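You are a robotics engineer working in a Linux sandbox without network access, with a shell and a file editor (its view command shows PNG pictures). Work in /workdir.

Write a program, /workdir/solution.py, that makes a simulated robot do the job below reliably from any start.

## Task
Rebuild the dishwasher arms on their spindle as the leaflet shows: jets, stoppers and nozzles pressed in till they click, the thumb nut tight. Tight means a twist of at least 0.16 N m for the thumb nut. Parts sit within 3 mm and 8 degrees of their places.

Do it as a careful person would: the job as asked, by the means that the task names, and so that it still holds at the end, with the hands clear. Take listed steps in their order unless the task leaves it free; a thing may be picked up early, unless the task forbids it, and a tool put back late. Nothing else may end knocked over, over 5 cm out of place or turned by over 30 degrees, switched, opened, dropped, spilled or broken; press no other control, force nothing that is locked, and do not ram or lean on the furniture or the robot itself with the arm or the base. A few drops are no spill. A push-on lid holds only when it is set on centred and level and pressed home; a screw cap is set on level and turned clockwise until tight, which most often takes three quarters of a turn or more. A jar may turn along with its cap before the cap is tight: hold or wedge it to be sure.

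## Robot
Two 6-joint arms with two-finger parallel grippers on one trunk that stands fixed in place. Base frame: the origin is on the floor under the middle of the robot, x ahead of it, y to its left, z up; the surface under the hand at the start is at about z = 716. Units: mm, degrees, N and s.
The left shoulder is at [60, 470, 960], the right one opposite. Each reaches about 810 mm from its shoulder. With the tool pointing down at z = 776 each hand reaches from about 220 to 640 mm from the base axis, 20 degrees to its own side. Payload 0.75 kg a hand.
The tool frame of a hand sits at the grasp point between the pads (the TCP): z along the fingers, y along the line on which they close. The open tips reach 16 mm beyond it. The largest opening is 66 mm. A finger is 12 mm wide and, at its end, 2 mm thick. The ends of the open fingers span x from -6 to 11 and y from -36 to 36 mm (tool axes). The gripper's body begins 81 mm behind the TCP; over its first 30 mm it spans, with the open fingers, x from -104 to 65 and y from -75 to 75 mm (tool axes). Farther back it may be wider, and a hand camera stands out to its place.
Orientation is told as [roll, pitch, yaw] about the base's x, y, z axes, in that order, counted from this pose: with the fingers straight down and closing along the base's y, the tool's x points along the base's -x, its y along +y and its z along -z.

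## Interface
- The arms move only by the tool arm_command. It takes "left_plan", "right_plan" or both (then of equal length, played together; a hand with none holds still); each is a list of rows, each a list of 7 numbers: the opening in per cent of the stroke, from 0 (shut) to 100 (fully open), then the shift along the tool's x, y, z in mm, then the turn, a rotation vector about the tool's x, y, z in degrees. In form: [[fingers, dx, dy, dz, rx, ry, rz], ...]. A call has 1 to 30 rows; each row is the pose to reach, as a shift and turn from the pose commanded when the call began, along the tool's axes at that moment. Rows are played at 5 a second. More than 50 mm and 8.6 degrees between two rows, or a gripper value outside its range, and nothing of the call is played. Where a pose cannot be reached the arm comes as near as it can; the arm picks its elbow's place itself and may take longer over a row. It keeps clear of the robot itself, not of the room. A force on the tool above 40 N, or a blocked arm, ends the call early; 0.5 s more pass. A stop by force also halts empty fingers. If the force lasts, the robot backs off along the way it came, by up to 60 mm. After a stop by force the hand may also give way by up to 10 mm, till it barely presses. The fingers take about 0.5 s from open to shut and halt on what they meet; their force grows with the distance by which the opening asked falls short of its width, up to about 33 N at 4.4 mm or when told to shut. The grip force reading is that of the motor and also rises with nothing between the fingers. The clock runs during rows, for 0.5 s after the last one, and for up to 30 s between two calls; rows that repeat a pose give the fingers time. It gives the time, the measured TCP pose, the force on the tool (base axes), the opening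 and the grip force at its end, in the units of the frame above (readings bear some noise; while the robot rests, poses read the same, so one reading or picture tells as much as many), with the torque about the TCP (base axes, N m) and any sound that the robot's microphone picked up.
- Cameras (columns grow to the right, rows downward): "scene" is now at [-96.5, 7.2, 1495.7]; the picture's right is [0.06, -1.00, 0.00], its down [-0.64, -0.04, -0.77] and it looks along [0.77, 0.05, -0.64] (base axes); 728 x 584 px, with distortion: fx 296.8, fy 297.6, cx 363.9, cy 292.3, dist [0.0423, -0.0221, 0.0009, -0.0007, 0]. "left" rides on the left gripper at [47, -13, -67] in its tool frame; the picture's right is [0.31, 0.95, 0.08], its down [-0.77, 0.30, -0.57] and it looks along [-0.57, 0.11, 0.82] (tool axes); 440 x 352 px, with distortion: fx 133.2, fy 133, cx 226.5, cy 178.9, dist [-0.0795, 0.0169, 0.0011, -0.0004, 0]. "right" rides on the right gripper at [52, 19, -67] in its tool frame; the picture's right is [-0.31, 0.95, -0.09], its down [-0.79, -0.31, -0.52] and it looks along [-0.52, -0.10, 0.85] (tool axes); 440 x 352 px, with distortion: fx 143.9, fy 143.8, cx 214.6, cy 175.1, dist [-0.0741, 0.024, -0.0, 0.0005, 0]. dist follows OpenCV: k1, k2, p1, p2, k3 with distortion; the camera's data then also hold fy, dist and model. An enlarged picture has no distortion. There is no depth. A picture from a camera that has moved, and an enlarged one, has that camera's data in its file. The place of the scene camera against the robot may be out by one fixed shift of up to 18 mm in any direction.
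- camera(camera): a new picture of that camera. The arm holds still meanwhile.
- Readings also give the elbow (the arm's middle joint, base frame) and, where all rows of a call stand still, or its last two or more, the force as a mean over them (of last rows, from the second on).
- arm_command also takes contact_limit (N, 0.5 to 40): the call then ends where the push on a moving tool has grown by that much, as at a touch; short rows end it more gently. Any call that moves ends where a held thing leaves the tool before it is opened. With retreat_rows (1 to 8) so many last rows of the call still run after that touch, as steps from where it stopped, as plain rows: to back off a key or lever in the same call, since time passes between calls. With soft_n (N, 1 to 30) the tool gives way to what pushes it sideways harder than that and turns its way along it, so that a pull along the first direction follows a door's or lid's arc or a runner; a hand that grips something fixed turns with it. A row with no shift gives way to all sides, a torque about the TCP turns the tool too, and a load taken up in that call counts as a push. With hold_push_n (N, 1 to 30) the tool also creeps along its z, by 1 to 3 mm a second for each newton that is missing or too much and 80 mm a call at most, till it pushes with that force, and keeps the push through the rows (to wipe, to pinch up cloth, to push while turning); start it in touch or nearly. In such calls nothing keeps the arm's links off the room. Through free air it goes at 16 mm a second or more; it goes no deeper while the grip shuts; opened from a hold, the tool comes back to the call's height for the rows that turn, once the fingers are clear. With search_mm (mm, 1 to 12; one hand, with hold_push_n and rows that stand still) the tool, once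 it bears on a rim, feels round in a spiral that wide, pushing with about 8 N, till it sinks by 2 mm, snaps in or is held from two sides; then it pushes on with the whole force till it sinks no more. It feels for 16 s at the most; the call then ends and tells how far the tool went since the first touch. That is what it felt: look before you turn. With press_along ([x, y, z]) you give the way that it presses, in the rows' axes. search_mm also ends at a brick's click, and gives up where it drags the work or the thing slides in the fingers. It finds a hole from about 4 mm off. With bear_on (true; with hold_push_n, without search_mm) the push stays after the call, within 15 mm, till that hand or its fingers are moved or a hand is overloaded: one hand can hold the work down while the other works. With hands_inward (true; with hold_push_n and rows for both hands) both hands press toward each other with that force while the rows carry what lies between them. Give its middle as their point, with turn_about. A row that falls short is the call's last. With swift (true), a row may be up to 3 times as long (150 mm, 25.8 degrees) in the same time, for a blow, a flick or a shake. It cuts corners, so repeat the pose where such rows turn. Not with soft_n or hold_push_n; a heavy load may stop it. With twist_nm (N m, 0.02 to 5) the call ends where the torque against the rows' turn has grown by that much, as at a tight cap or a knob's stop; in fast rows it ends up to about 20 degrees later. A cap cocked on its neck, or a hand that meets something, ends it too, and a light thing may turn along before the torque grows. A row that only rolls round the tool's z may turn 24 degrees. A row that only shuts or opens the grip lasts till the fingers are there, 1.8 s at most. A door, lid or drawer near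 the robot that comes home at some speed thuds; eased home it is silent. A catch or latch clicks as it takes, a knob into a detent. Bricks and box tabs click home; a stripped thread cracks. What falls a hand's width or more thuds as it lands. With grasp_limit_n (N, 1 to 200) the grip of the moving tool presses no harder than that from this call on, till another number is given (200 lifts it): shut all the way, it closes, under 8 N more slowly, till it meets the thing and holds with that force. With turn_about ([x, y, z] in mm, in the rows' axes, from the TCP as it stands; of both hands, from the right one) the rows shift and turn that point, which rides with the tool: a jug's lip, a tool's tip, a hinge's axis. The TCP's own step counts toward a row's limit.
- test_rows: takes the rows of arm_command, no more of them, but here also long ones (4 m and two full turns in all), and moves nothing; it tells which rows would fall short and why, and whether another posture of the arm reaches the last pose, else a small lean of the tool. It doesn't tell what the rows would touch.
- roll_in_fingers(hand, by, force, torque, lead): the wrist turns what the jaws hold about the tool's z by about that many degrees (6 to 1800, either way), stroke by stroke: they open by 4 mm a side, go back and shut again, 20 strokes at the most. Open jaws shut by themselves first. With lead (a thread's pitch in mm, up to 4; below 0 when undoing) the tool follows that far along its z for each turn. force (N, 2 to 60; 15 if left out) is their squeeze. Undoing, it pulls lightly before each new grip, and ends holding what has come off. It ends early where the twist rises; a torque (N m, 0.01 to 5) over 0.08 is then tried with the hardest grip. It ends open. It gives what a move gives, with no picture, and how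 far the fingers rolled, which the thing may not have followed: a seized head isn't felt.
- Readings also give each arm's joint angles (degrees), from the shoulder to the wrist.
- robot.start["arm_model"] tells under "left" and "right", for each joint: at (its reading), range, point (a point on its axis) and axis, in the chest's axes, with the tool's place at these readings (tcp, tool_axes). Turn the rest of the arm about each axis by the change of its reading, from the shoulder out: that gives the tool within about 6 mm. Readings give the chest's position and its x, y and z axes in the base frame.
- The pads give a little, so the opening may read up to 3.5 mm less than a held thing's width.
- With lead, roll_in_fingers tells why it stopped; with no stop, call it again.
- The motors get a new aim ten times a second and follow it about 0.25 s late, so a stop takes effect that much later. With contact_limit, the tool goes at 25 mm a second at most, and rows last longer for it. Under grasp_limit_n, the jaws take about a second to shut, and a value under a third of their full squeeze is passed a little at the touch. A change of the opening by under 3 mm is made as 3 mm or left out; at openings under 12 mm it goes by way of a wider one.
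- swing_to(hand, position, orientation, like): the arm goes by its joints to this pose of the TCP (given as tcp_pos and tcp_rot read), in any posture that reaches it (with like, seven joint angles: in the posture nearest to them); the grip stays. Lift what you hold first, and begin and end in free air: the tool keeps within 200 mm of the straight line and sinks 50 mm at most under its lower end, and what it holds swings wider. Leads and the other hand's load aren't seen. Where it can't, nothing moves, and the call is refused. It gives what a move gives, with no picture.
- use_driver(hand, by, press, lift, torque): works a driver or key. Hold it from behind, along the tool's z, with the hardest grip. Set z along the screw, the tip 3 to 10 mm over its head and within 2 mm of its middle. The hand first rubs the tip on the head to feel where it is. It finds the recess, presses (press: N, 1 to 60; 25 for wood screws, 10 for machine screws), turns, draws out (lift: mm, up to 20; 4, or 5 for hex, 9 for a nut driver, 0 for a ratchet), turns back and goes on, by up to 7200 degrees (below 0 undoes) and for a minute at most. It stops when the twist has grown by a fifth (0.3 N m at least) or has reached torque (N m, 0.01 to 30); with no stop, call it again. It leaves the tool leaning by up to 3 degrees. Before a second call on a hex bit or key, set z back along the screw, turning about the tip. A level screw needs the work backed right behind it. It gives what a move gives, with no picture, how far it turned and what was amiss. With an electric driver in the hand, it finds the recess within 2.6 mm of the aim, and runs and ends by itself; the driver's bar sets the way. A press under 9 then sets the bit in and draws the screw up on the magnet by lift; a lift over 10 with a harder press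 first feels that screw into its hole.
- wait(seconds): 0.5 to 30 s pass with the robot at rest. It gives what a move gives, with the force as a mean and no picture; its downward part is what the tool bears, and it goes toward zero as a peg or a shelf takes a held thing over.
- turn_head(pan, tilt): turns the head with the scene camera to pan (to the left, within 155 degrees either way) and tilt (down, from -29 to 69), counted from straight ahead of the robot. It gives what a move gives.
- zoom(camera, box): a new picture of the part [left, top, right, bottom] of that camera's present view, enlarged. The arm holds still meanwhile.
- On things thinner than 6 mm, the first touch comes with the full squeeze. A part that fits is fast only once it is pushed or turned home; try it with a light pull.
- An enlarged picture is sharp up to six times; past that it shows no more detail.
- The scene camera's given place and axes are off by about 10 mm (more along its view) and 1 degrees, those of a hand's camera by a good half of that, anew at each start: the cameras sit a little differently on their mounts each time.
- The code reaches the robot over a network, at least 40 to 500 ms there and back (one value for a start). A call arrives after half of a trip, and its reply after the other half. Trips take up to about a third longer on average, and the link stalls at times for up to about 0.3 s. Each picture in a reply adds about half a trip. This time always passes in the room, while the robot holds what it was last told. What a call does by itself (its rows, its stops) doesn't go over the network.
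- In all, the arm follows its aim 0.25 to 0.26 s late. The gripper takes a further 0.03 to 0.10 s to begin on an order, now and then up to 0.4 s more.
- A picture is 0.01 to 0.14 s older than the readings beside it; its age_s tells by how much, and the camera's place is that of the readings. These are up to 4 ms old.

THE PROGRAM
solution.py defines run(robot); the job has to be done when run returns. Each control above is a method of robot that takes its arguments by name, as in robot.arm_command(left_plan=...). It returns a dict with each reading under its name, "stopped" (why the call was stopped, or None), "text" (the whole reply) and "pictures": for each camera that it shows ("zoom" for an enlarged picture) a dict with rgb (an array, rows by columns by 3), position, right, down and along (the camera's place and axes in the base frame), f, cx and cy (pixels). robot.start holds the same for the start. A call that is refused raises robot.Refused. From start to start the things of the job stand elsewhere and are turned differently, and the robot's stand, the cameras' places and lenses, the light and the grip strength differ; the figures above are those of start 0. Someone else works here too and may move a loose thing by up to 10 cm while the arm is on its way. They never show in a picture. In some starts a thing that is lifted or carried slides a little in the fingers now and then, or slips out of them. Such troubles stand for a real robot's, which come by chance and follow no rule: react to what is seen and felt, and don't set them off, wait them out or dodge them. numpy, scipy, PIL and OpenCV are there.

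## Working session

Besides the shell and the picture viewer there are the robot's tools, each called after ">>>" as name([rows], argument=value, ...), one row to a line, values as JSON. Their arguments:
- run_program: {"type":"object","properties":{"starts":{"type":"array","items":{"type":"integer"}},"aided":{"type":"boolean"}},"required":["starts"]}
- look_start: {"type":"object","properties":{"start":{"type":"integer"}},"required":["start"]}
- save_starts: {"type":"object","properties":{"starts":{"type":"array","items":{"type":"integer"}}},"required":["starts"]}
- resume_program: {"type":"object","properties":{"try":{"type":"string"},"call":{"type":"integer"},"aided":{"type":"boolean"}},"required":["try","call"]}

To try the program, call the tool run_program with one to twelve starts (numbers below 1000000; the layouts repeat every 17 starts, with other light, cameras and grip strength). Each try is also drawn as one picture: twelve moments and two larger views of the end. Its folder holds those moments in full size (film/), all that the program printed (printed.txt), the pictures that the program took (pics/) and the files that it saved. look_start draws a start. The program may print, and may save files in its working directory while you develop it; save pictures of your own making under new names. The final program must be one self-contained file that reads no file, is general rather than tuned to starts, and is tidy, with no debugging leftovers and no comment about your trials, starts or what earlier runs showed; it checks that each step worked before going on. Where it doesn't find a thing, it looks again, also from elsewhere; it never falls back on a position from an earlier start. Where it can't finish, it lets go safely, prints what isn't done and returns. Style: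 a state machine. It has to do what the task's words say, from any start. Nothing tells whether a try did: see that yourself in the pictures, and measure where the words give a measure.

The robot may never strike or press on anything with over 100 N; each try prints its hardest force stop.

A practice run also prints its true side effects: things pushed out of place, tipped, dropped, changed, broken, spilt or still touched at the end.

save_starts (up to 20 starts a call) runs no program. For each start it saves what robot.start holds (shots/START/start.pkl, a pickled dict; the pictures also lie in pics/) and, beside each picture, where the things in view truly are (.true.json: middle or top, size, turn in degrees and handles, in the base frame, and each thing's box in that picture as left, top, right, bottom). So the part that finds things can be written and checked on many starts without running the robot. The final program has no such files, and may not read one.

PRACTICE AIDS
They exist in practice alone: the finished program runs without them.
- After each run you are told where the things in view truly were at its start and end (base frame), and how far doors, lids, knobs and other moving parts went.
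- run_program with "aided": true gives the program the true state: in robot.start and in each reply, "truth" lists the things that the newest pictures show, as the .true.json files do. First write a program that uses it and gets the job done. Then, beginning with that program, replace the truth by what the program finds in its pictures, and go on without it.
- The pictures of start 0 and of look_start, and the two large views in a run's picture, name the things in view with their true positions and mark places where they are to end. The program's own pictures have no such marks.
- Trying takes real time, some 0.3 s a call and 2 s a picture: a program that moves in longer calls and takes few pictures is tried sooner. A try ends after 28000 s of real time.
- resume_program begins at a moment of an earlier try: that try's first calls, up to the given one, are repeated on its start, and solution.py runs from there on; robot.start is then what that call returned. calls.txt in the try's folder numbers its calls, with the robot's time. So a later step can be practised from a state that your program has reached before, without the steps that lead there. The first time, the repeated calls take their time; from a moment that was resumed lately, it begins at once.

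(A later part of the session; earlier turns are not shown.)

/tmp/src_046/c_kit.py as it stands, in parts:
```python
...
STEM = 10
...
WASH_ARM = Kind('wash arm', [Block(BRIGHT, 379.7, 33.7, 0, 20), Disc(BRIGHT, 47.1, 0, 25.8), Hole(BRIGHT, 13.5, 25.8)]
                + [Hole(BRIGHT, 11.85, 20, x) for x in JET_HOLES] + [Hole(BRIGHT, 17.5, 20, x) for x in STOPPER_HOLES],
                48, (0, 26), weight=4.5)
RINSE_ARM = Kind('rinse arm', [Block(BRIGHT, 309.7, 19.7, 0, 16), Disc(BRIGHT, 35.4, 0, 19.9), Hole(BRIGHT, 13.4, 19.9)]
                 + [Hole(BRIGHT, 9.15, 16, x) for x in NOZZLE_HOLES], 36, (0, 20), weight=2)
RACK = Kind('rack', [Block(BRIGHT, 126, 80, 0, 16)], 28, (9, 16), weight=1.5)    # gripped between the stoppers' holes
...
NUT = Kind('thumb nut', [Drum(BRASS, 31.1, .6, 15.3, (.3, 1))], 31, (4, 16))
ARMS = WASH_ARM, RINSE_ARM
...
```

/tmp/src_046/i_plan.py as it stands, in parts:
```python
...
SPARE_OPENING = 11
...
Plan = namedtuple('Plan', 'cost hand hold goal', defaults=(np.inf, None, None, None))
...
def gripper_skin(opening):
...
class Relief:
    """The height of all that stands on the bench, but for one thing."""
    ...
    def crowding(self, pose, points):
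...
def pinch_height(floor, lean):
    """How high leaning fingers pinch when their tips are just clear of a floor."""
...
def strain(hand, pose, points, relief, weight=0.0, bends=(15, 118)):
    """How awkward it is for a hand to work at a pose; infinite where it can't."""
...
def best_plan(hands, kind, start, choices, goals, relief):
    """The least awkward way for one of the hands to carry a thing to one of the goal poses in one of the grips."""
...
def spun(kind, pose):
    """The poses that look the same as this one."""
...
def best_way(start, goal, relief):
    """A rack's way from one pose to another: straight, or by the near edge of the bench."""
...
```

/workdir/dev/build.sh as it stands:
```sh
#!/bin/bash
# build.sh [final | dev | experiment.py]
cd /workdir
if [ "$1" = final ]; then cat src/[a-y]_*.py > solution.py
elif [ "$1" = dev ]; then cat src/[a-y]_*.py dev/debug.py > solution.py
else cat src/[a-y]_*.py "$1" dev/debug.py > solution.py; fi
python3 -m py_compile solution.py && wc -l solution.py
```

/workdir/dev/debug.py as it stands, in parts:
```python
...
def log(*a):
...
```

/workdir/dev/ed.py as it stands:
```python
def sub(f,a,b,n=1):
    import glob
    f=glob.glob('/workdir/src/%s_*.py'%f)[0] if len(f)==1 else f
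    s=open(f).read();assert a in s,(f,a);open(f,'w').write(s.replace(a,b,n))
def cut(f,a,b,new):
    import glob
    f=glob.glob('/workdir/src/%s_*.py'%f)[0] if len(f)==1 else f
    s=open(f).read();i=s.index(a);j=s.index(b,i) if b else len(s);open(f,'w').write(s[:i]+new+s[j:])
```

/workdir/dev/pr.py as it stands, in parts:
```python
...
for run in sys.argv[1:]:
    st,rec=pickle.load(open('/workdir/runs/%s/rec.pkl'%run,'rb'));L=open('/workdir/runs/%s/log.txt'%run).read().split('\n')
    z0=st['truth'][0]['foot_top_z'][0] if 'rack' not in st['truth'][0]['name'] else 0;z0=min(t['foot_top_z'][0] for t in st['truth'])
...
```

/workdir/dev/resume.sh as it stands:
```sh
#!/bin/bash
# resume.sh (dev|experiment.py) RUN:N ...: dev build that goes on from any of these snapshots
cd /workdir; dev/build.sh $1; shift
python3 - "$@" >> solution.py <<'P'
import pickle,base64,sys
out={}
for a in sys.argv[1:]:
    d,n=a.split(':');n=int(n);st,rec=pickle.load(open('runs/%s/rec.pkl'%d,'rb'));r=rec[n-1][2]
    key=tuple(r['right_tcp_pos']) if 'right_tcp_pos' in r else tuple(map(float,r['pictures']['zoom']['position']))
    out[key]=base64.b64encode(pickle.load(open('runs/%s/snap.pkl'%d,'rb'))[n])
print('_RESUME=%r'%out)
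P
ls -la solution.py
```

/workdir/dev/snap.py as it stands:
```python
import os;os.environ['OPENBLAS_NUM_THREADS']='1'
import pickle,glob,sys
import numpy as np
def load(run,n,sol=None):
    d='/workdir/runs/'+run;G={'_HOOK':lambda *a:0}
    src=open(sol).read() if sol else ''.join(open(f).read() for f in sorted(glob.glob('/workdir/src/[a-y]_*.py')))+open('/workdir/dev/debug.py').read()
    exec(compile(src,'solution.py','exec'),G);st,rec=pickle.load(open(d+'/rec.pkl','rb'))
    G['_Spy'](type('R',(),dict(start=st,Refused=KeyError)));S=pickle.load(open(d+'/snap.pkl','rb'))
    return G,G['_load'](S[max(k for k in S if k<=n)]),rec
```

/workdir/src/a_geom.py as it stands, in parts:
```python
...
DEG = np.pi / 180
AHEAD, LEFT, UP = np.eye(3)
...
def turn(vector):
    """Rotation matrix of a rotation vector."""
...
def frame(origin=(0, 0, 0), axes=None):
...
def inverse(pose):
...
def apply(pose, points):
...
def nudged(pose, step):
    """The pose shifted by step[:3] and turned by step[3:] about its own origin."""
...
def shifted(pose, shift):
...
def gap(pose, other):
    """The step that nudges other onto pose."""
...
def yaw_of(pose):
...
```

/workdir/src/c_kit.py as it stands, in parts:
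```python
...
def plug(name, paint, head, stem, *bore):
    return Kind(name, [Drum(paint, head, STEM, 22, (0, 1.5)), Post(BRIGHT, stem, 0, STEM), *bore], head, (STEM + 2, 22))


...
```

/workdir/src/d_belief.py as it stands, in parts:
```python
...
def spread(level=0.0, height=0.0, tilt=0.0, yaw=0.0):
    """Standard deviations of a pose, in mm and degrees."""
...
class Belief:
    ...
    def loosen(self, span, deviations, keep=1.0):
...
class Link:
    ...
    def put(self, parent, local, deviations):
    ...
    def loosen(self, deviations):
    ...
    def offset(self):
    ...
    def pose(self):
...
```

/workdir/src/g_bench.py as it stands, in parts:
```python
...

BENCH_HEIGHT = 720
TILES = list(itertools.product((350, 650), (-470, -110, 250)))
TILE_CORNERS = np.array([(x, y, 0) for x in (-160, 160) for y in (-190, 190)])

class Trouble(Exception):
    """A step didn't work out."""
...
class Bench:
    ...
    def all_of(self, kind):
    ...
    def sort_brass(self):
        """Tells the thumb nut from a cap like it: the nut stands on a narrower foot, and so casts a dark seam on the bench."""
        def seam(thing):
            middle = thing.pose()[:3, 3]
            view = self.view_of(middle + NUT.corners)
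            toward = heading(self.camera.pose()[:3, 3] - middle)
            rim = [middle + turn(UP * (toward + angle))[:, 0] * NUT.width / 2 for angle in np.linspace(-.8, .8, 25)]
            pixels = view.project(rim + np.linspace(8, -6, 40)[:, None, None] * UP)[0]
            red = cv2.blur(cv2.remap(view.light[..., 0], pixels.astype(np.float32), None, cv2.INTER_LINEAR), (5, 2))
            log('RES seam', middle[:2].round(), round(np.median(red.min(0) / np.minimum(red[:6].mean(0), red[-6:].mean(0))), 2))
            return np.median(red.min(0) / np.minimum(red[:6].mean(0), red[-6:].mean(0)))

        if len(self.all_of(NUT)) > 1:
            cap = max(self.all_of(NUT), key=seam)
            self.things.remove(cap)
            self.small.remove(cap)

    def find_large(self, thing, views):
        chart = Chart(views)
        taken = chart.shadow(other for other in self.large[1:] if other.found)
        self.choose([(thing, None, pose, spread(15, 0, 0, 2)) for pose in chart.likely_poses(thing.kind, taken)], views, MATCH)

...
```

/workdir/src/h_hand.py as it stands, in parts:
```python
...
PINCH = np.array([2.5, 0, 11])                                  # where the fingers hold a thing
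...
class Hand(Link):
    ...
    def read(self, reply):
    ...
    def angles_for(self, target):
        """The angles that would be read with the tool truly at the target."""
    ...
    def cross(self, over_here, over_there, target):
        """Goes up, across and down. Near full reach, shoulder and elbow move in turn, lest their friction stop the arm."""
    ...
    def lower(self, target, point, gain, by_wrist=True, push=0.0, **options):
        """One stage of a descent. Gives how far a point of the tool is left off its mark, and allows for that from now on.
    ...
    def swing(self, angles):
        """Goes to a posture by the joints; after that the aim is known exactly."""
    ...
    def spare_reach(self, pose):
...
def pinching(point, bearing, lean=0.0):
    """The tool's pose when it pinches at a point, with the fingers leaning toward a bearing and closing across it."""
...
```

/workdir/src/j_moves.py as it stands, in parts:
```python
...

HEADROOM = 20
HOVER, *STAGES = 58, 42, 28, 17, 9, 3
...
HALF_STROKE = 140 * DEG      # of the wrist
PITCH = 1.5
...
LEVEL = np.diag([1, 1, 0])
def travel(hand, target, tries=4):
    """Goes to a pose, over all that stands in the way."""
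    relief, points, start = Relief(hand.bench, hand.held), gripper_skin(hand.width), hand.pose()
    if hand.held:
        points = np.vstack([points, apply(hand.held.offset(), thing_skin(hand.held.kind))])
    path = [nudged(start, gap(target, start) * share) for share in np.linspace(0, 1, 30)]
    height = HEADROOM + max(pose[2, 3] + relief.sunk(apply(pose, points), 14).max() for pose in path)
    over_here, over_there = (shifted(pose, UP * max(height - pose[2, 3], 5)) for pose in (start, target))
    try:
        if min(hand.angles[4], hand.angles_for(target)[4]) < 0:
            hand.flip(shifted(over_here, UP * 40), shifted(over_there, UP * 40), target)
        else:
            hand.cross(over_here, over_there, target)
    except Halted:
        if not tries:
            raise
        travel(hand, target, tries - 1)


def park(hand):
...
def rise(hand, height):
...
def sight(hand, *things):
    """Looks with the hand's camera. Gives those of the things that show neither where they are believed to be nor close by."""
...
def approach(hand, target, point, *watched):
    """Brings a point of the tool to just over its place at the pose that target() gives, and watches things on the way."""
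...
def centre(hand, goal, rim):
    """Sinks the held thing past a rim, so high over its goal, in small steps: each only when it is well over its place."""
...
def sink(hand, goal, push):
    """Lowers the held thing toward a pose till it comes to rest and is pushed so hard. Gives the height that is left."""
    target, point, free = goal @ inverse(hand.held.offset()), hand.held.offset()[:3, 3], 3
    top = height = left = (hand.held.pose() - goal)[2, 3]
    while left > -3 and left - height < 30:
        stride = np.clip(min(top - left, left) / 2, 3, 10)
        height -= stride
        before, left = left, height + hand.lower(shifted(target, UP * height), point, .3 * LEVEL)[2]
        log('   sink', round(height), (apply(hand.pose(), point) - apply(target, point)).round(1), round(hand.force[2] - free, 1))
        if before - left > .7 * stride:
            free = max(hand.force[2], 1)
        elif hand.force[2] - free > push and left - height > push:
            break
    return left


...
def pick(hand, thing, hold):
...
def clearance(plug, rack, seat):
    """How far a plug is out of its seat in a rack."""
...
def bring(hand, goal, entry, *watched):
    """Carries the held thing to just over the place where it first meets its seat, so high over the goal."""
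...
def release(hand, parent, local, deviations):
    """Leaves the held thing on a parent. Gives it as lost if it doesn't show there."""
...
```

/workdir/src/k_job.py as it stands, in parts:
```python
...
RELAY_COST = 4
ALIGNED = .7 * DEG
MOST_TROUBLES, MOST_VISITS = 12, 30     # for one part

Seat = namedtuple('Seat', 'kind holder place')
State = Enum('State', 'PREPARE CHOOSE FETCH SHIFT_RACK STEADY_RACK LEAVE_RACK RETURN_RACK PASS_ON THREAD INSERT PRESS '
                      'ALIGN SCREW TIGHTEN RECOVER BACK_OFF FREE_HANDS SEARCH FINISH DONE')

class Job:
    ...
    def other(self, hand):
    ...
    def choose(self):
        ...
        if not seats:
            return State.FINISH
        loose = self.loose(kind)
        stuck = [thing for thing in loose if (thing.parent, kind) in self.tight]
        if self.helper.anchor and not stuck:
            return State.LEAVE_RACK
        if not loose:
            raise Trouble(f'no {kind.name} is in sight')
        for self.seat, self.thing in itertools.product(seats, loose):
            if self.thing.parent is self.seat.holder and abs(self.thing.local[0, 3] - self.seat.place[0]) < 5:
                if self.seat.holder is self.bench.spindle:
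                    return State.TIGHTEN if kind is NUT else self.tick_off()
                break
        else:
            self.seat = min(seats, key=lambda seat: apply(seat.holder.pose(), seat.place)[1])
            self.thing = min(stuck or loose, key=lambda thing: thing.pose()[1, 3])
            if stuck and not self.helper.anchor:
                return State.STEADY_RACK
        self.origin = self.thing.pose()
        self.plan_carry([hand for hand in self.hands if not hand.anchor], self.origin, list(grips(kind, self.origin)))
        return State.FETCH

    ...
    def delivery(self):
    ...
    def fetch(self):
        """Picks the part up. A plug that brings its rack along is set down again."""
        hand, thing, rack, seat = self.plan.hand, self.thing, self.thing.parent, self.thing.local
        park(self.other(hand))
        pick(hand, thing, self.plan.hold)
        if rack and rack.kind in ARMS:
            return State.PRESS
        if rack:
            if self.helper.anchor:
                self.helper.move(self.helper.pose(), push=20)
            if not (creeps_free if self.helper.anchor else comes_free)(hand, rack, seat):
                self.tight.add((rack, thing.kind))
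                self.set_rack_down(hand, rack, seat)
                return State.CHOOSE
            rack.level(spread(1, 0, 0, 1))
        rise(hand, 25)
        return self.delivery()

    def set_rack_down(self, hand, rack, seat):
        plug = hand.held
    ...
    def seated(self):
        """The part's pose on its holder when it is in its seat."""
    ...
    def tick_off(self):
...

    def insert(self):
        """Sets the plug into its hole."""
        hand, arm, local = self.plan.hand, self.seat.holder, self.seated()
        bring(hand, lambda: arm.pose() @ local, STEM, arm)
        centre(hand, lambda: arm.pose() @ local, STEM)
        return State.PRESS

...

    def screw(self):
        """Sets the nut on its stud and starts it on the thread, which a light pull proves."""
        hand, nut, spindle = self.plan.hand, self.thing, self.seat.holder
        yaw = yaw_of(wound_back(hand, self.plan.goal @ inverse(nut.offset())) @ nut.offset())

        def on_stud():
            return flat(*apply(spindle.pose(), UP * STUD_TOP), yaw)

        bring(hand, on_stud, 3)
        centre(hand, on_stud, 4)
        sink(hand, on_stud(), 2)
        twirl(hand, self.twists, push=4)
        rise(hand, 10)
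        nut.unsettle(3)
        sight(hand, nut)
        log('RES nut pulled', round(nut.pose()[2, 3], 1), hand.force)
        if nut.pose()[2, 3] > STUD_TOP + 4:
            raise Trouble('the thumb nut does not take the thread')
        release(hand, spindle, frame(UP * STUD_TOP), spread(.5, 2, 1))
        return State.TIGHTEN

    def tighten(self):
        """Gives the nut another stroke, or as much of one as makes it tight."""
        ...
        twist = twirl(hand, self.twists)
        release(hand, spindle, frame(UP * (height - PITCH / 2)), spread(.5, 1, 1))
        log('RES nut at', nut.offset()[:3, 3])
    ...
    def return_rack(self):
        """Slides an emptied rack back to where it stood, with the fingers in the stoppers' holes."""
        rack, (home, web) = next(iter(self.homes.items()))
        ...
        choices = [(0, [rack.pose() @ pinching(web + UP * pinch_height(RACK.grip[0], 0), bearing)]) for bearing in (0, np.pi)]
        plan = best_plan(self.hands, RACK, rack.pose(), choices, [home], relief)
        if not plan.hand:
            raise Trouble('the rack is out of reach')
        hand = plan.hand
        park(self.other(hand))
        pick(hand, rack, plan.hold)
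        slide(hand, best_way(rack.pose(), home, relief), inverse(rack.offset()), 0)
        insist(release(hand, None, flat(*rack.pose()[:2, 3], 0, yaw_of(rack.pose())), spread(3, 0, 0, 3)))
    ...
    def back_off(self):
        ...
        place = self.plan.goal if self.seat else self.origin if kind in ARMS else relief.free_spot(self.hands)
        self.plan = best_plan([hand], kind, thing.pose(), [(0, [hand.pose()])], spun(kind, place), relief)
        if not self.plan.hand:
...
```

```bash
cd /workdir/dev; cp -r ../src /tmp/src_047; python3 - <<'E'
from ed import *
# F
cut('g',"        if len(self.all_of(NUT)) > 1:","    def find_large",'''        if sum(thing.kind is NUT for thing in self.things) > 1:
            seams = {thing: seam(thing) for thing in self.all_of(NUT) if not thing.parent}
            if len(seams) > 1 or max(seams.values(), default=0) > DARK_SEAM:
                cap = max(seams, key=seams.get)
                self.things.remove(cap)
                self.small.remove(cap)

''')
sub('g',"BENCH_HEIGHT = 720\n","BENCH_HEIGHT = 720\nDARK_SEAM = .3      # of the light on either side\n")
# A, B
sub('j',"HEADROOM = 20","HEADROOM = 28")
sub('j',"""            hand.cross(over_here, over_there, target)
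""","""            hand.cross(over_here, over_there, target)
        with suppress(hand.robot.Refused):
            hand.swing(hand.goal)
""")
# C
sub('j',"point, .3 * LEVEL)[2]\n","point, .3 * LEVEL, by_wrist=False)[2]\n        hand.trim[3:] -= .3 * gap(hand.pose(), target)[3:]\n")
sub('j',"round(hand.force[2] - free, 1))","round(hand.force[2] - free, 1), (gap(hand.pose(), target)[3:] / DEG).round(1))")
sub('j',"elif hand.force[2] - free > push and left - height > push:","elif hand.force[2] - free > (push if before - left < .25 * stride else 22) and left - height > push:")
# D
sub('c',"(STEM + 2, 22))","(STEM + 3, 22))")
sub('h',"EYE = ","TIP = np.array([6.5, 0, 16])                                    # where shut, leaning fingers push\nEYE = ")
sub('k',"ALIGNED = .7 * DEG\n","ALIGNED = .7 * DEG\nTIPPING = {WASH_ARM: 2.5 * DEG, RINSE_ARM: 4.5 * DEG}     # on the spindle, under a push\n")
sub('k',"INSERT PRESS '\n                      'ALIGN","INSERT PRESS '\n                      'POKE ALIGN")
cut('k',"        for self.seat, self.thing in itertools.product(seats, loose):","        self.origin = self.thing.pose()",'''        for self.seat, self.thing in itertools.product(seats, loose):
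            if self.thing.parent is self.seat.holder and abs(self.thing.local[0, 3] - self.seat.place[0]) < 5:
                return State.POKE if self.seat.holder.kind in ARMS else State.TIGHTEN if kind is NUT else self.tick_off()
        self.seat = min(seats, key=lambda seat: apply(seat.holder.pose(), seat.place)[1])
        self.thing = min(stuck or loose, key=lambda thing: thing.pose()[1, 3])
        if stuck and not self.helper.anchor:
            return State.STEADY_RACK
''')
sub('k',"""        if rack and rack.kind in ARMS:
            return State.PRESS
""","")
cut('k',"    def insert(self):","    def screw(self):",'''    def tipping(self):
        """How the arm gives way on the spindle when the seat is pushed down."""
        return turn(LEFT * np.sign(self.seat.place[0]) * TIPPING[self.seat.holder.kind])

    def tilted(self):
        """The plug's pose in its seat, leaning as the arm will."""
        return self.seat.holder.pose() @ frame(self.seat.place, self.tipping() @ self.seated()[:3, :3])

    def insert(self):
        """Sets the plug into its hole."""
        bring(self.plan.hand, self.tilted, STEM, self.seat.holder)
        centre(self.plan.hand, self.tilted, STEM)
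        return State.PRESS

    def push_home(self, target, point):
        """Pushes the plug ever harder with a point of the tool, till it clicks. Gives how far it stands out."""
        hand, plug, arm = self.plan.hand, self.thing, self.seat.holder
        level, across, out = arm.offset(), arm.pose()[:3, 1], STEM
        arm.put(arm.parent, level @ frame(axes=self.tipping()), spread(.5, 1, 1, 2))
        hand.heard = ''
        for pushes in (4, 5, 8, 12), (16, 20, 24, 28, 31):
            for push in itertools.takewhile(lambda _: not hand.heard, pushes):
                target = shifted(target, UP * (apply(hand.pose(), point) - apply(target, point)))
                hand.lower(target, point, np.outer(across, across) / 2, push=push)
            arm.loosen(spread(0, 0, .7, 1))
            plug.loosen(spread(.3, 1.5, 1))
            sight(hand)
            out = clearance(plug, arm, frame(self.seat.place))
            log('   push', push, hand.force, apply(inverse(arm.pose() @ frame(self.seat.place)), plug.pose()[:3, 3]).round(1), (arm.pose()[2, :2] / DEG).round(1), (plug.pose()[2, :2] / DEG).round(1))
            if hand.heard or out > STEM - 3:
                break
        arm.level(spread(.3, .2, .3, 2))
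        log('RES pressed', push, round(out, 1), hand.heard)
        return 0 if hand.heard else out

    def press(self):
        """Pushes the held plug home. One that is in its hole but doesn't click is left for the fingertips."""
        hand, plug = self.plan.hand, self.thing
        out = self.push_home(self.tilted() @ inverse(plug.offset()), plug.offset()[:3, 3])
        if out > STEM - 3:
            raise Trouble(f'the {plug.kind.name} does not enter its hole')
        release(hand, self.seat.holder, shifted(self.seated(), UP * max(out, 0)), spread(.3, .5, .5))
        return self.tick_off() if hand.heard else State.POKE

    def poke(self):
        """Pushes a plug that stands in its hole home with the shut fingers."""
        plug, relief, points = self.thing, Relief(self.bench, self.thing), gripper_skin(0)
        holds = [pinching(UP * plug.kind.height, bearing, lean * DEG) @ frame(PINCH - TIP)
                 for bearing in BEARINGS for lean in (10, 20, 30, 40)]
        self.plan = min((Plan(strain(hand, plug.pose() @ hold, points, relief), hand, hold) for hand in self.hands for hold in holds),
                        key=lambda plan: plan.cost)
        _, hand, hold, _ = self.plan
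        park(self.other(hand))
        hand.opening = 0
        approach(hand, lambda: plug.pose() @ hold, TIP, plug)
        out = self.push_home(plug.pose() @ hold, TIP)
        rise(hand, 40)
        sight(hand, plug)
        if out > 1:
            raise Trouble(f'the {plug.kind.name} does not click')
        return self.tick_off()

''')
# E
cut('k',"        self.plan = best_plan([hand], kind, thing.pose(), [(0, [hand.pose()])]","        return self.delivery()\n\n    def free_hands",'''        hold, points = inverse(thing.offset()), gripper_skin(kind.width + SPARE_OPENING)
        self.plan = min((Plan(strain(hand, goal @ hold, points, relief), hand, hold, goal) for goal in spun(kind, place)), key=lambda plan: plan.cost)
        if self.plan.cost == np.inf:
            raise Trouble(f'the {kind.name} sits askew in the fingers')
''')
E
cat x22.py; ./build.sh dev; grep -n "STATE" ../runs/047_start0/log.txt | grep -n "choose\|thread" | tail -12; for s in 0 1 5 16; do grep -m1 -B3 "PLAN nozzle" ../runs/047_start$s/log.txt | grep STATE; done
```

```text
_A=np.array([[-0.6710072035615507, -0.7275553860710576, 0.14287229601116438, 505.0690530554539], [-0.6966970482310819, 0.6846217157353076, 0.21425762373773555, -65.83715338037146], [-0.2536977645833817, 0.04422970204102526, -0.9662717928733908, 868.8455478139435], [0.0, 0.0, 0.0, 1.0]]);_Q=np.array([0.7152661070170334, -0.48934814340804456, 0.7870555245013197, 0.07927335079516491, 1.108778697336791, -0.11978989470799327]);_R=[[[43.93939393939394, 2.999186663961609, 0.2843567452764546, 6.282171637391684, -0.1532272714610424, 0.7462904084598047, 0.08987230401322728], [43.93939393939394, 6.068115697173823, 0.5772353000041335, 12.525540262641925, -0.3057396436538813, 1.4926368669131527, 0.18041614478768195], [43.93939393939394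, 4.492016146765366, 1.2152079307958275, 2.7309887875549066, -0.33109654566484764, 1.4882621532410956, 0.1273641474853187], [43.93939393939394, 3.093839827187992, 1.863877670933789, -7.1010755083297, -0.35441535377554395, 1.4841215247204385, 0.07412495858115531], [43.93939393939394, 1.8744468099771439, 2.5230893879440828, -16.967336632338174, -0.3756989601836923, 1.4802108470791662, 0.020744065306090208], [43.93939393939394, 0.8346336972301742, 3.1926847021487106, -26.864460295627964, -0.3949512593660085, 1.476525897139356, -0.03273326243264419]], [[43.93939393939394, 10.060119822913009, -0.2458618390958236, 22.415121003200397, -0.3803095559179713, 2.399265654745647, 0.2780240249181963], [43.93939393939394, 21.018552138165887, -0.37626136477865657, 44.34076082949866, -0.7565063553175032, 4.798307419068125, 0.5643875500362336], [43.93939393939394, 21.018552138165887, -0.37626136477865657, 44.34076082949866, -0.7565063553175032, 4.798307419068125, 0.5643875500362336], [43.93939393939394, 24.75035870045349, -2.1837528308678884, 52.927053336271115, -0.14608109982085257, 3.408680417588495, 0.5765172823108424], [43.93939393939394, 24.75035870045349, -2.1837528308678884, 52.927053336271115, -0.14608109982085257, 3.408680417588495, 0.5765172823108424], [43.93939393939394, 10.069224272887766, 14.909932828800777, 39.95242984078993, -0.13575864824746794, -0.5243639263603822, -0.6739772871677369], [43.93939393939394, -3.749453136413706, 32.66200535832655, 25.9584215277946, -0.2771957866107334, -4.4672253073451405, -1.8934709493825688], [43.93939393939394, -10.806795299516125, 49.36821597352963, 28.473545820814707, -0.577095104529819, -6.785495542404288, -2.969402233469251], [43.93939393939394, -17.3391868191095, 66.4644928685745, 30.540771322038836, -0.9571961931602326, -9.104213348310306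, -4.026388005882359], [43.93939393939394, -24.41287848408922, 83.16997752061519, 32.93497027803983, -1.4001511768944517, -11.426488609188109, -5.062262412009438], [43.93939393939394, -30.946856102510765, 100.26364883375453, 34.89845403449897, -1.9174584916562252, -13.745890354511895, -6.077271636306043], [43.93939393939394, -38.04736315387663, 116.97547634983786, 37.16890857980002, -2.5031864121112695, -16.066023694178845, -7.070411268115136], [43.93939393939394, -44.573858780692376, 134.05457368405604, 39.03237590247193, -3.1549479008288017, -18.380337601304184, -8.039707513711154], [43.93939393939394, -51.71083399765223, 150.78267304063561, 41.17673459406649, -3.8831765187382343, -20.69206066978996, -8.987531406047955], [43.93939393939394, -58.21976895304431, 167.83358802947967, 42.94260397476398, -4.6665406460468235, -22.995663279521107, -9.907500061881334], [43.93939393939394, -68.7611270027113, 170.94881678900973, 22.5368505048325, -4.919996789152087, -23.12990115789401, -10.204000528257465], [43.93939393939394, -77.78319309608798, 173.73878529057185, 1.3975397386345776, -5.150743963249163, -23.26554928393366, -10.51783206031735], [43.93939393939394, -85.23731048308832, 176.18846192235918, -20.355611835378227, -5.357552942525948, -23.402677613514598, -10.847272288833594]]]

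def _go(job):
    h=job.puller;r=job.robot;h.swing(h.home)
    for split in(18,2):
        h.swing(h.home);h.swing(_Q-np.array([0,3,0,0,0,0])*DEG);h.follow([_Q],10);h.follow([h.chain.angles(_A)],10);h.read(r.arm_command(right_plan=_R[0]));log('RES q',h.angles/DEG)
        P=[frame()]+[frame(x[1:4],turn(np.array(x[4:])*DEG)) for x in _R[1]]
        for i in range(0,18,split):
            rows=[np.r_[44,s[:3,3],turn_vector(s[:3,:3])/DEG].tolist() for s in inverse(P[i])@np.array(P[i+1:i+1+split])]
            a=h.read(r.arm_command(right_plan=rows));log('RES',i+split,(h.angles/DEG).round(),h.reading[:3,3].round(),h.force.round(),a['stopped'] or '')
            if a['stopped']:break
Job.run=_go

2030 solution.py
55:1369:[859] STATE choose 946.9 real 1704
57:1398:[877] STATE thread 967.6 real 1724
58:1472:[923] STATE choose 1000.5 real 1777
60:1500:[941] STATE thread 1024.2 real 1802
61:1580:[992] STATE choose 1062.7 real 1867
70:1710:[1074] STATE choose 1126.5 real 1992
79:1883:[1184] STATE choose 1200.9 real 2156
86:2022:[1271] STATE choose 1264.5 real 2278
95:2204:[1386] STATE choose 1341.3 real 2448
104:2336:[1469] STATE choose 1403.0 real 2567
108:2346:[1476] STATE choose 1406.6 real 2576
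112:2356:[1483] STATE choose 1410.4 real 2584
[992] STATE choose 1062.7 real 1867
[1127] STATE choose 1242.4 real 2027
[1254] STATE choose 1316.6 real 2249
[1053] STATE choose 1068.4 real 1833
```

```bash
cd /workdir/dev; python3 - <<'E'
from snap import *
for r,n in (('047_start0',992),('047_start1',1127),('047_start5',1254),('047_start16',1053)):
    G,job,rec=load(r,n);print(r,job.state,[(t.found,t.pose()[:2,3].round()) for t in job.bench.things if t.kind is G['NUT']])
E
./resume.sh dev 047_start0:992 047_start1:1127 047_start5:1254 047_start16:1053
```

```text
047_start0 State.CHOOSE [(True, array([ 560., -367.]))]
047_start1 State.CHOOSE [(True, array([ 637., -313.]))]
047_start5 State.CHOOSE [(True, array([448., 132.]))]
047_start16 State.CHOOSE [(True, array([ 587., -371.]))]
2030 solution.py
-rw-r--r-- 1 agent agent 2152148 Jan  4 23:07 solution.py
```

>>> resume_program(try="047_start0", call=992, aided=true)

```text
start 0: the program ran to its end; ended at 1815 s after 707 calls; force stops 1, the hardest at 40 N; side effects: none; picture: runs/049_start0/film.png
truly, at the start (base frame, mm): thrust washer middle [644.0, 125.0, 719.0], turned -57.0 degrees; wash arm middle [578.0, -95.0, 729.0], turned -99.0 degrees; spacer bush middle [511.0, 129.0, 724.0], turned -75.0 degrees; rinse arm middle [655.0, -119.0, 726.0], turned -96.0 degrees; wash jet middle [449.0, -437.0, 733.0], turned -52.0 degrees; wash jet middle [468.0, -397.0, 733.0], turned 75.0 degrees; wash jet middle [409.0, -418.0, 733.0], turned 62.0 degrees; wash jet middle [432.0, 196.0, 733.0], turned -122.0 degrees; wash jet middle [459.0, 139.0, 733.0], turned -38.0 degrees; wash jet middle [474.0, 181.0, 733.0], turned -157.0 degrees; clean-out stopper middle [375.0, 170.0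, 733.0], turned 126.0 degrees; clean-out stopper middle [389.0, 211.0, 733.0], turned -65.0 degrees; rinse nozzle middle [368.0, -398.0, 733.0], turned 20.0 degrees; rinse nozzle middle [387.0, -359.0, 733.0], turned -50.0 degrees; rinse nozzle middle [417.0, 155.0, 733.0], turned -90.0 degrees; rinse nozzle middle [427.0, -378.0, 733.0], turned -61.0 degrees
truly, at the end (base frame, mm): thrust washer middle [497.0, -120.0, 754.0], turned -148.0 degrees; wash arm middle [497.0, -121.0, 770.0], turned -87.0 degrees; spacer bush middle [497.0, -120.0, 791.0], turned -156.0 degrees; rinse arm middle [497.0, -121.0, 809.0], turned -88.0 degrees; wash jet middle [503.0, -255.0, 778.0], turned -38.0 degrees; wash jet middle [499.0, -176.0, 778.0], turned 122.0 degrees; wash jet middle [501.0, -215.0, 778.0], turned 96.0 degrees; wash jet middle [491.0, 14.0, 778.0], turned -177.0 degrees; wash jet middle [494.0, -66.0, 778.0], turned -69.0 degrees; wash jet middle [493.0, -26.0, 778.0], turned 171.0 degrees; clean-out stopper middle [505.0, -294.0, 778.0], turned 58.0 degrees; clean-out stopper middle [489.0, 53.0, 778.0], turned -87.0 degrees; rinse nozzle middle [502.0, -261.0, 816.0], turned 27.0 degrees; rinse nozzle middle [494.0, -46.0, 816.0], turned -28.0 degrees; rinse nozzle middle [491.0, 19.0, 816.0], turned -86.0 degrees; rinse nozzle middle [500.0, -196.0, 816.0], turned -43.0 degrees
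Not done: a rack is not back in its place. Last trouble: the rack is out of reach.
```

```bash
cd /workdir; W=130 dev/sm 049_start0 'RES\|TROUBLE\|Error\|PLAN\|RELAY\| push '; python3 dev/pr.py 049_start0 2>&1 | tail -8
```

```text
049_start0
[0] PLAN nozzle (140 0 6) 0 ('right' 0)
[47] push 12 [1.4 0.5 13 ] [-0.7 0.3 4.5] [-4.1 1.4] [-0.4 4.9]
[52] push 28 [8.1 3.9 27.8] [-1 0.8 -1.9] [-4.7 0.9] [-1.2 4.5]
[52] pressed 28 -1.9 snap
[56] PLAN nozzle (75 0 6) 0 ('right' 0)
[102] push 12 [6.2 2.5 16.5] [-0.4 -1 6.3] [-4.5 0.6] [-0.3 4.8]
[106] push 24 [-5.8 -5.7 21.9] [-0.5 -1.1 1.2] [-5 0.9] [-0.8 4.9]
[106] pressed 24 1.2 snap
[110] PLAN nozzle (-75 0 6) 4.5 ('right' 15)
[152] push 12 [-4.9 -9.1 13.1] [0.6 -0.5 5.8] [4.4 0.7] [0.1 -5 ]
[156] push 24 [0.7 -1 20.9] [0.9 -0.9 1 ] [4.2 1.3] [0.2 -4.8]
[156] pressed 24 1 snap
[160] PLAN nozzle (-140 0 6) 4.8 ('left' 30)
[214] push 12 [4.1 -3.9 14.9] [-0.1 -0.5 5.8] [4.4 1.4] [1.9 -2.9]
[219] push 28 [7.5 -5.5 25.1] [-1.1 -1.2 0.9] [4.2 0.8] [2.7 -2.9]
[219] pressed 28 0.9 snap
[223] TROUBLE the rack is out of reach
[232] TROUBLE the rack is out of reach
[239] TROUBLE the rack is out of reach
[246] TROUBLE the rack is out of reach
[253] TROUBLE the rack is out of reach
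[261] skew [np.float64(-6.1) np.float64(-4.3)]
[262] skew [np.float64(-6.1) np.float64(-4.3)]
[282] skew [np.float64(-3.1) np.float64(-2.7)]
[283] skew [np.float64(-3.2) np.float64(-2.8)]
[303] skew [np.float64(-0.7) np.float64(-1.4)]
[304] skew [np.float64(-0.7) np.float64(-1.4)]
[324] skew [np.float64(-0.2) np.float64(-0.9)]
[325] skew [np.float64(-0.2) np.float64(-0.9)]
[345] skew [np.float64(-0.2) np.float64(-0.3)]
[345] PLAN thumb nut (0 0 103) 4.7 ('right' 0)
[397] twirl 0.0 0.0 [0.0 0.0 0.0 0.0 0.0] 139 snap
[399] nut pulled 111.4 [-15.6 -13.1 -20.5]
[437] twirl 0.0 0.0 [0.0 0.0 0.0 0.0 0.1 ] 140 snap
[441] nut at [0.4 -0.3 110.8 ]
[475] twirl 0.0 0.0 [0.0 0.0 0.0 0.0 0.1] 141 snap
[479] nut at [0.5 -0.3 109.8]
[513] twirl 0.0 0.0 [0.0 0.0 0.0 0.0 0.0] 140 snap
[517] nut at [0.4 -0.3 108.9]
[551] twirl 0.0 0.0 [0.0 0.0 0.0 0.1 0.0] 140 snap
[555] nut at [0.5 -0.3 108.0]
[589] twirl 0.0 0.0 [0.0 0.0 0.1 0.0 0.0] 141 snap
[593] nut at [0.5 -0.4 106.9]
[627] twirl 0.0 0.0 [0.0 0.0 0.0 0.0 0.1] 140 snap
[631] nut at [0.5 -0.4 106.1]
[664] twirl 0.2 0.0 [0.0 0.2 0.2 0.3 0.3] 74 snap
[668] nut at [0.3 0.1 105.9]
[668] TROUBLE the rack is out of reach
[678] TROUBLE the rack is out of reach
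[685] TROUBLE the rack is out of reach
[692] TROUBLE the rack is out of reach
[699] TROUBLE the rack is out of reach
[707] skew [np.float64(-0.1) np.float64(-0.3)]
049_start0
  52 noz 140 r0 c5 [-0.4  0.5] -13/5 -20/6 -20/6 snap
  106 noz 75 r0 c5 [-0.8 -0.3] -7/4 -12/5 -12/5 snap
  156 noz -75 r15 c2 [-0.1 -1.6] -7/4 -13/5 -13/5 snap
  219 noz -140 l30 c6 [0.8 0.8] -12/5 -20/6 -20/6 snap
```

View /workdir/runs/049_start0/film.png

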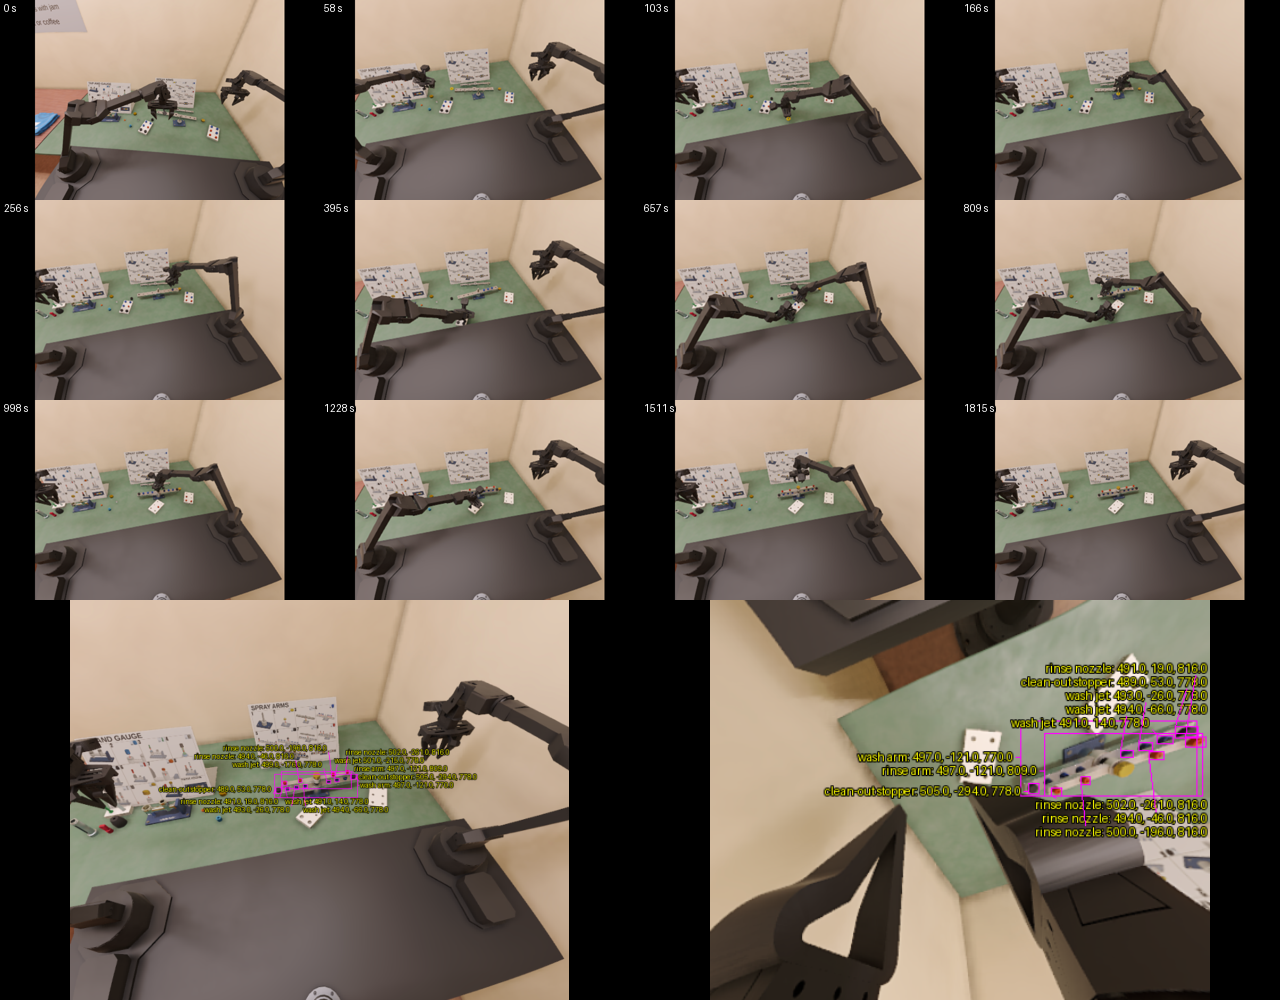

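```bash
cd /workdir/dev; python3 - <<'E'
from snap import *
G,job,rec=load('049_start0',223);globals().update(G)
rack,(home,web)=next(iter(job.homes.items()));relief=Relief(job.bench,rack);pts=gripper_skin(39)
print(rack.pose()[:3,3],yaw_of(rack.pose())/DEG,home[:3,3],yaw_of(home)/DEG,web)
for h in job.hands:
  for b in (0,np.pi):
    for P in rack.pose(),home:
        g=P@pinching(web+UP*pinch_height(9,0),b)
        print(h.name,b,g[:3,3],strain(h,g,pts,relief,1.5),relief.crowding(g,pts),h.spare_reach(shifted(g,UP*45)),(h.angles_for(g)/DEG).round())
E
grep "twirl\|nut at" ../runs/049_start0/log.txt | tail -4
```

```text
[ 390.01 -105.7    -0.  ] -47.26331110078727 [436.19 154.23   0.  ] -21.64331350944934 [-45.   0.   0.]
right 0 [361.17 -74.49  26.3 ] 3.0731512888130292 0 93.46055179124016 [ 57. -30.  65.  -4.  54. 105.]
right 0 [396.69 169.9   26.3 ] inf 0 -137.79150769212288 [66. -9. 22. -4. 77. 87.]
right 3.141592653589793 [357.78 -70.81  26.3 ] 1.5537537271746094 0 92.21112140563912 [ 58. -30.  64.  -4.  55. -74.]
right 3.141592653589793 [392.04 171.75  26.3 ] inf 0 -137.5122997227312 [ 66.  -9.  22.  -4.  77. -92.]
left 0 [361.17 -74.49  26.3 ] inf 0 5.689884366410979 [-61.  -9.  22.   3.  79. -11.]
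left 0 [396.69 169.9   26.3 ] 0.08631126696280768 0 169.76720389569363 [-40. -41.  88.   3.  45. -16.]
left 3.141592653589793 [357.78 -70.81  26.3 ] inf 0 10.569945058070857 [-61.  -9.  22.   3.  79. 169.]
left 3.141592653589793 [392.04 171.75  26.3 ] inf 0 174.53483189060285 [-40. -42.  89.   3.  44. 164.]
[627] RES twirl 0.04 0.05 [0.07 0.04 0.09 0.08 0.11] 140 snap
[631] RES nut at [  0.52  -0.44 106.11]
[664] RES twirl 0.27 0.06 [0.05 0.2  0.26 0.32 0.33] 74 snap
[668] RES nut at [  0.32   0.16 105.96]
```

```bash
cd /workdir/dev; python3 - <<'E'
from ed import *
cut('k',"        plan = best_plan(self.hands, RACK, rack.pose(), choices, [home], relief)","        hand = plan.hand\n        park(self.other(hand))\n        pick(hand, rack",'''        goals = [nudged(rack.pose(), gap(home, rack.pose()) * share) for share in (1, .6, .4, .25)]
        plans = (best_plan(self.hands, RACK, rack.pose(), choices, [goal], relief) for goal in goals)
        plan = next((plan for plan in plans if plan.hand), None)
        if not plan:
            raise Trouble('the rack is out of reach')
''')
sub('k',"best_way(rack.pose(), home, relief), inverse","best_way(rack.pose(), plan.goal, relief), inverse")
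sub('k',"Slides an emptied rack back to where it stood, with the fingers in the stoppers' holes.","Slides an emptied rack back toward where it stood, with the fingers in the stoppers' holes.")
sub('k',"(height - PITCH / 2)","(height - PITCH * HALF_STROKE / np.pi)")
E
./resume.sh dev 047_start1:1127 047_start5:1254 047_start16:1053
```

```text
2032 solution.py
-rw-r--r-- 1 agent agent 1639911 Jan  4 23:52 solution.py
```

>>> resume_program(try="047_start1", call=1127, aided=true)

```text
start 1: the program ran to its end; ended at 1500 s after 281 calls; force stops 2, the hardest at 40 N; side effects: none; picture: runs/050_start1/film.png
truly, at the start (base frame, mm): thrust washer middle [511.0, 231.0, 723.0], turned -70.0 degrees; wash arm middle [538.0, -88.0, 733.0], turned -73.0 degrees; spacer bush middle [569.0, 195.0, 728.0], turned -101.0 degrees; rinse arm middle [612.0, -88.0, 730.0], turned -84.0 degrees; wash jet middle [317.0, 130.0, 737.0], turned -48.0 degrees; wash jet middle [336.0, -385.0, 737.0], turned 130.0 degrees; wash jet middle [346.0, 164.0, 737.0], turned -126.0 degrees; wash jet middle [352.0, -426.0, 737.0], turned -171.0 degrees; wash jet middle [375.0, 198.0, 737.0], turned 43.0 degrees; wash jet middle [409.0, 170.0, 737.0], turned -74.0 degrees; clean-out stopper middle [419.0, -352.0, 737.0], turned -22.0 degrees; clean-out stopper middle [435.0, -392.0, 737.0], turned 76.0 degrees; rinse nozzle middle [351.0, 101.0, 737.0], turned 58.0 degrees; rinse nozzle middle [380.0, 136.0, 737.0], turned 24.0 degrees; rinse nozzle middle [377.0, -368.0, 737.0], turned -78.0 degrees; rinse nozzle middle [394.0, -409.0, 737.0], turned -51.0 degrees
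truly, at the end (base frame, mm): thrust washer middle [468.0, -94.0, 758.0], turned -125.0 degrees; wash arm middle [468.0, -95.0, 774.0], turned -88.0 degrees; spacer bush middle [468.0, -95.0, 795.0], turned 150.0 degrees; rinse arm middle [468.0, -95.0, 813.0], turned -89.0 degrees; wash jet middle [470.0, -150.0, 782.0], turned -68.0 degrees; wash jet middle [473.0, -230.0, 782.0], turned -140.0 degrees; wash jet middle [466.0, -40.0, 782.0], turned -153.0 degrees; wash jet middle [472.0, -190.0, 782.0], turned -61.0 degrees; wash jet middle [463.0, 40.0, 782.0], turned 35.0 degrees; wash jet middle [465.0, 0.0, 782.0], turned -93.0 degrees; clean-out stopper middle [475.0, -269.0, 782.0], turned 95.0 degrees; clean-out stopper middle [462.0, 79.0, 782.0], turned -155.0 degrees; rinse nozzle middle [470.0, -170.0, 820.0], turned 51.0 degrees; rinse nozzle middle [467.0, -20.0, 820.0], turned 25.0 degrees; rinse nozzle middle [326.0, -106.0, 744.0], turned -63.0 degrees; rinse nozzle middle [471.0, -235.0, 820.0], turned 66.0 degrees
Not done: 1 x nozzle not fitted, 1 x thumb nut not fitted, a rack is not back in its place. Last trouble: no nozzle is in sight.
```

```bash
cd /workdir; W=130 dev/sm 050 'RES\|TROUBLE\|Error\|PLAN\|RELAY\| slide ' | sed 's/np.float64//g'
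```

```text
050_start1
[0] PLAN nozzle (140 0 6) 0 ('right' 0)
[52] pressed 20 0.4 snap
[56] PLAN nozzle (75 0 6) 4.4 ('right' 25)
[56] RELAY 0.1 0.1 left 0 [290 -8.]
[96] PLAN nozzle (75 0 6) 0.1 ('right' 0)
[143] pressed 20 0.4 snap
[147] PLAN nozzle (-75 0 6) 5.1 ('left' 25)
[197] pressed 20 1.2 snap
[201] TROUBLE no nozzle is in sight
[210] TROUBLE no nozzle is in sight
[217] TROUBLE no nozzle is in sight
[224] TROUBLE no nozzle is in sight
[231] TROUBLE no nozzle is in sight
[238] TROUBLE no nozzle is in sight
[245] TROUBLE no nozzle is in sight
[252] TROUBLE no nozzle is in sight
[259] TROUBLE no nozzle is in sight
[266] TROUBLE no nozzle is in sight
[273] TROUBLE no nozzle is in sight
[280] TROUBLE no nozzle is in sight
```

```bash
cd /workdir/dev; cat > stray.py <<'E'
# stray.py RUN...: when small parts first show tilted while not in a hand
import pickle,sys,re,numpy as np
for run in sys.argv[1:]:
    st,rec=pickle.load(open('/workdir/runs/%s/rec.pkl'%run,'rb'));seen=[]
    S=[(int(m[1]),m[2]) for m in re.finditer(r'\[(\d+)\] STATE (\w+)',open('/workdir/runs/%s/log.txt'%run).read())]
    for i,(n,k,r) in enumerate(rec):
        if isinstance(r,str):continue
        for t in r.get('truth',[]):
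            if t['tilt']>25 and not any(a==t['name'] and np.linalg.norm(np.subtract(c,t['centre']))<15 for a,c in seen):
                seen.append((t['name'],t['centre']));print(run,i+1,[s for j,s in S if j<=i][-1],t['name'],t['centre'],t['tilt'])
E
python3 stray.py 047_start{0,1,3,5,13,16}
```

```text
047_start0 1177 free_hands rinse nozzle [615.0, -274.0, 727.0] 179
047_start0 1379 free_hands rinse nozzle [551.0, -210.0, 723.0] 84
047_start1 270 shift_rack rinse nozzle [359.0, -281.0, 757.0] 89
047_start1 271 shift_rack rinse nozzle [356.0, -262.0, 757.0] 89
047_start1 272 shift_rack rinse nozzle [355.0, -242.0, 757.0] 89
047_start1 273 shift_rack rinse nozzle [352.0, -221.0, 758.0] 88
047_start1 274 shift_rack rinse nozzle [350.0, -201.0, 758.0] 88
047_start1 275 shift_rack rinse nozzle [347.0, -179.0, 759.0] 88
047_start1 276 shift_rack rinse nozzle [345.0, -157.0, 758.0] 88
047_start1 286 shift_rack rinse nozzle [347.0, -156.0, 743.0] 90
047_start1 288 shift_rack rinse nozzle [323.0, -104.0, 744.0] 90
047_start1 1372 insert rinse nozzle [499.0, -131.0, 821.0] 131
047_start1 1374 insert rinse nozzle [492.0, -193.0, 731.0] 180
047_start1 1411 free_hands rinse nozzle [548.0, -185.0, 731.0] 106
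047_start1 1412 free_hands rinse nozzle [571.0, -195.0, 728.0] 90
047_start5 1593 pass_on rinse nozzle [389.0, 44.0, 730.0] 90
047_start5 1823 free_hands rinse nozzle [542.0, -214.0, 730.0] 86
047_start13 395 fetch rinse nozzle [338.0, -92.0, 751.0] 90
047_start13 424 fetch rinse nozzle [336.0, -70.0, 751.0] 90
047_start16 1102 free_hands rinse nozzle [595.0, -248.0, 739.0] 172
```

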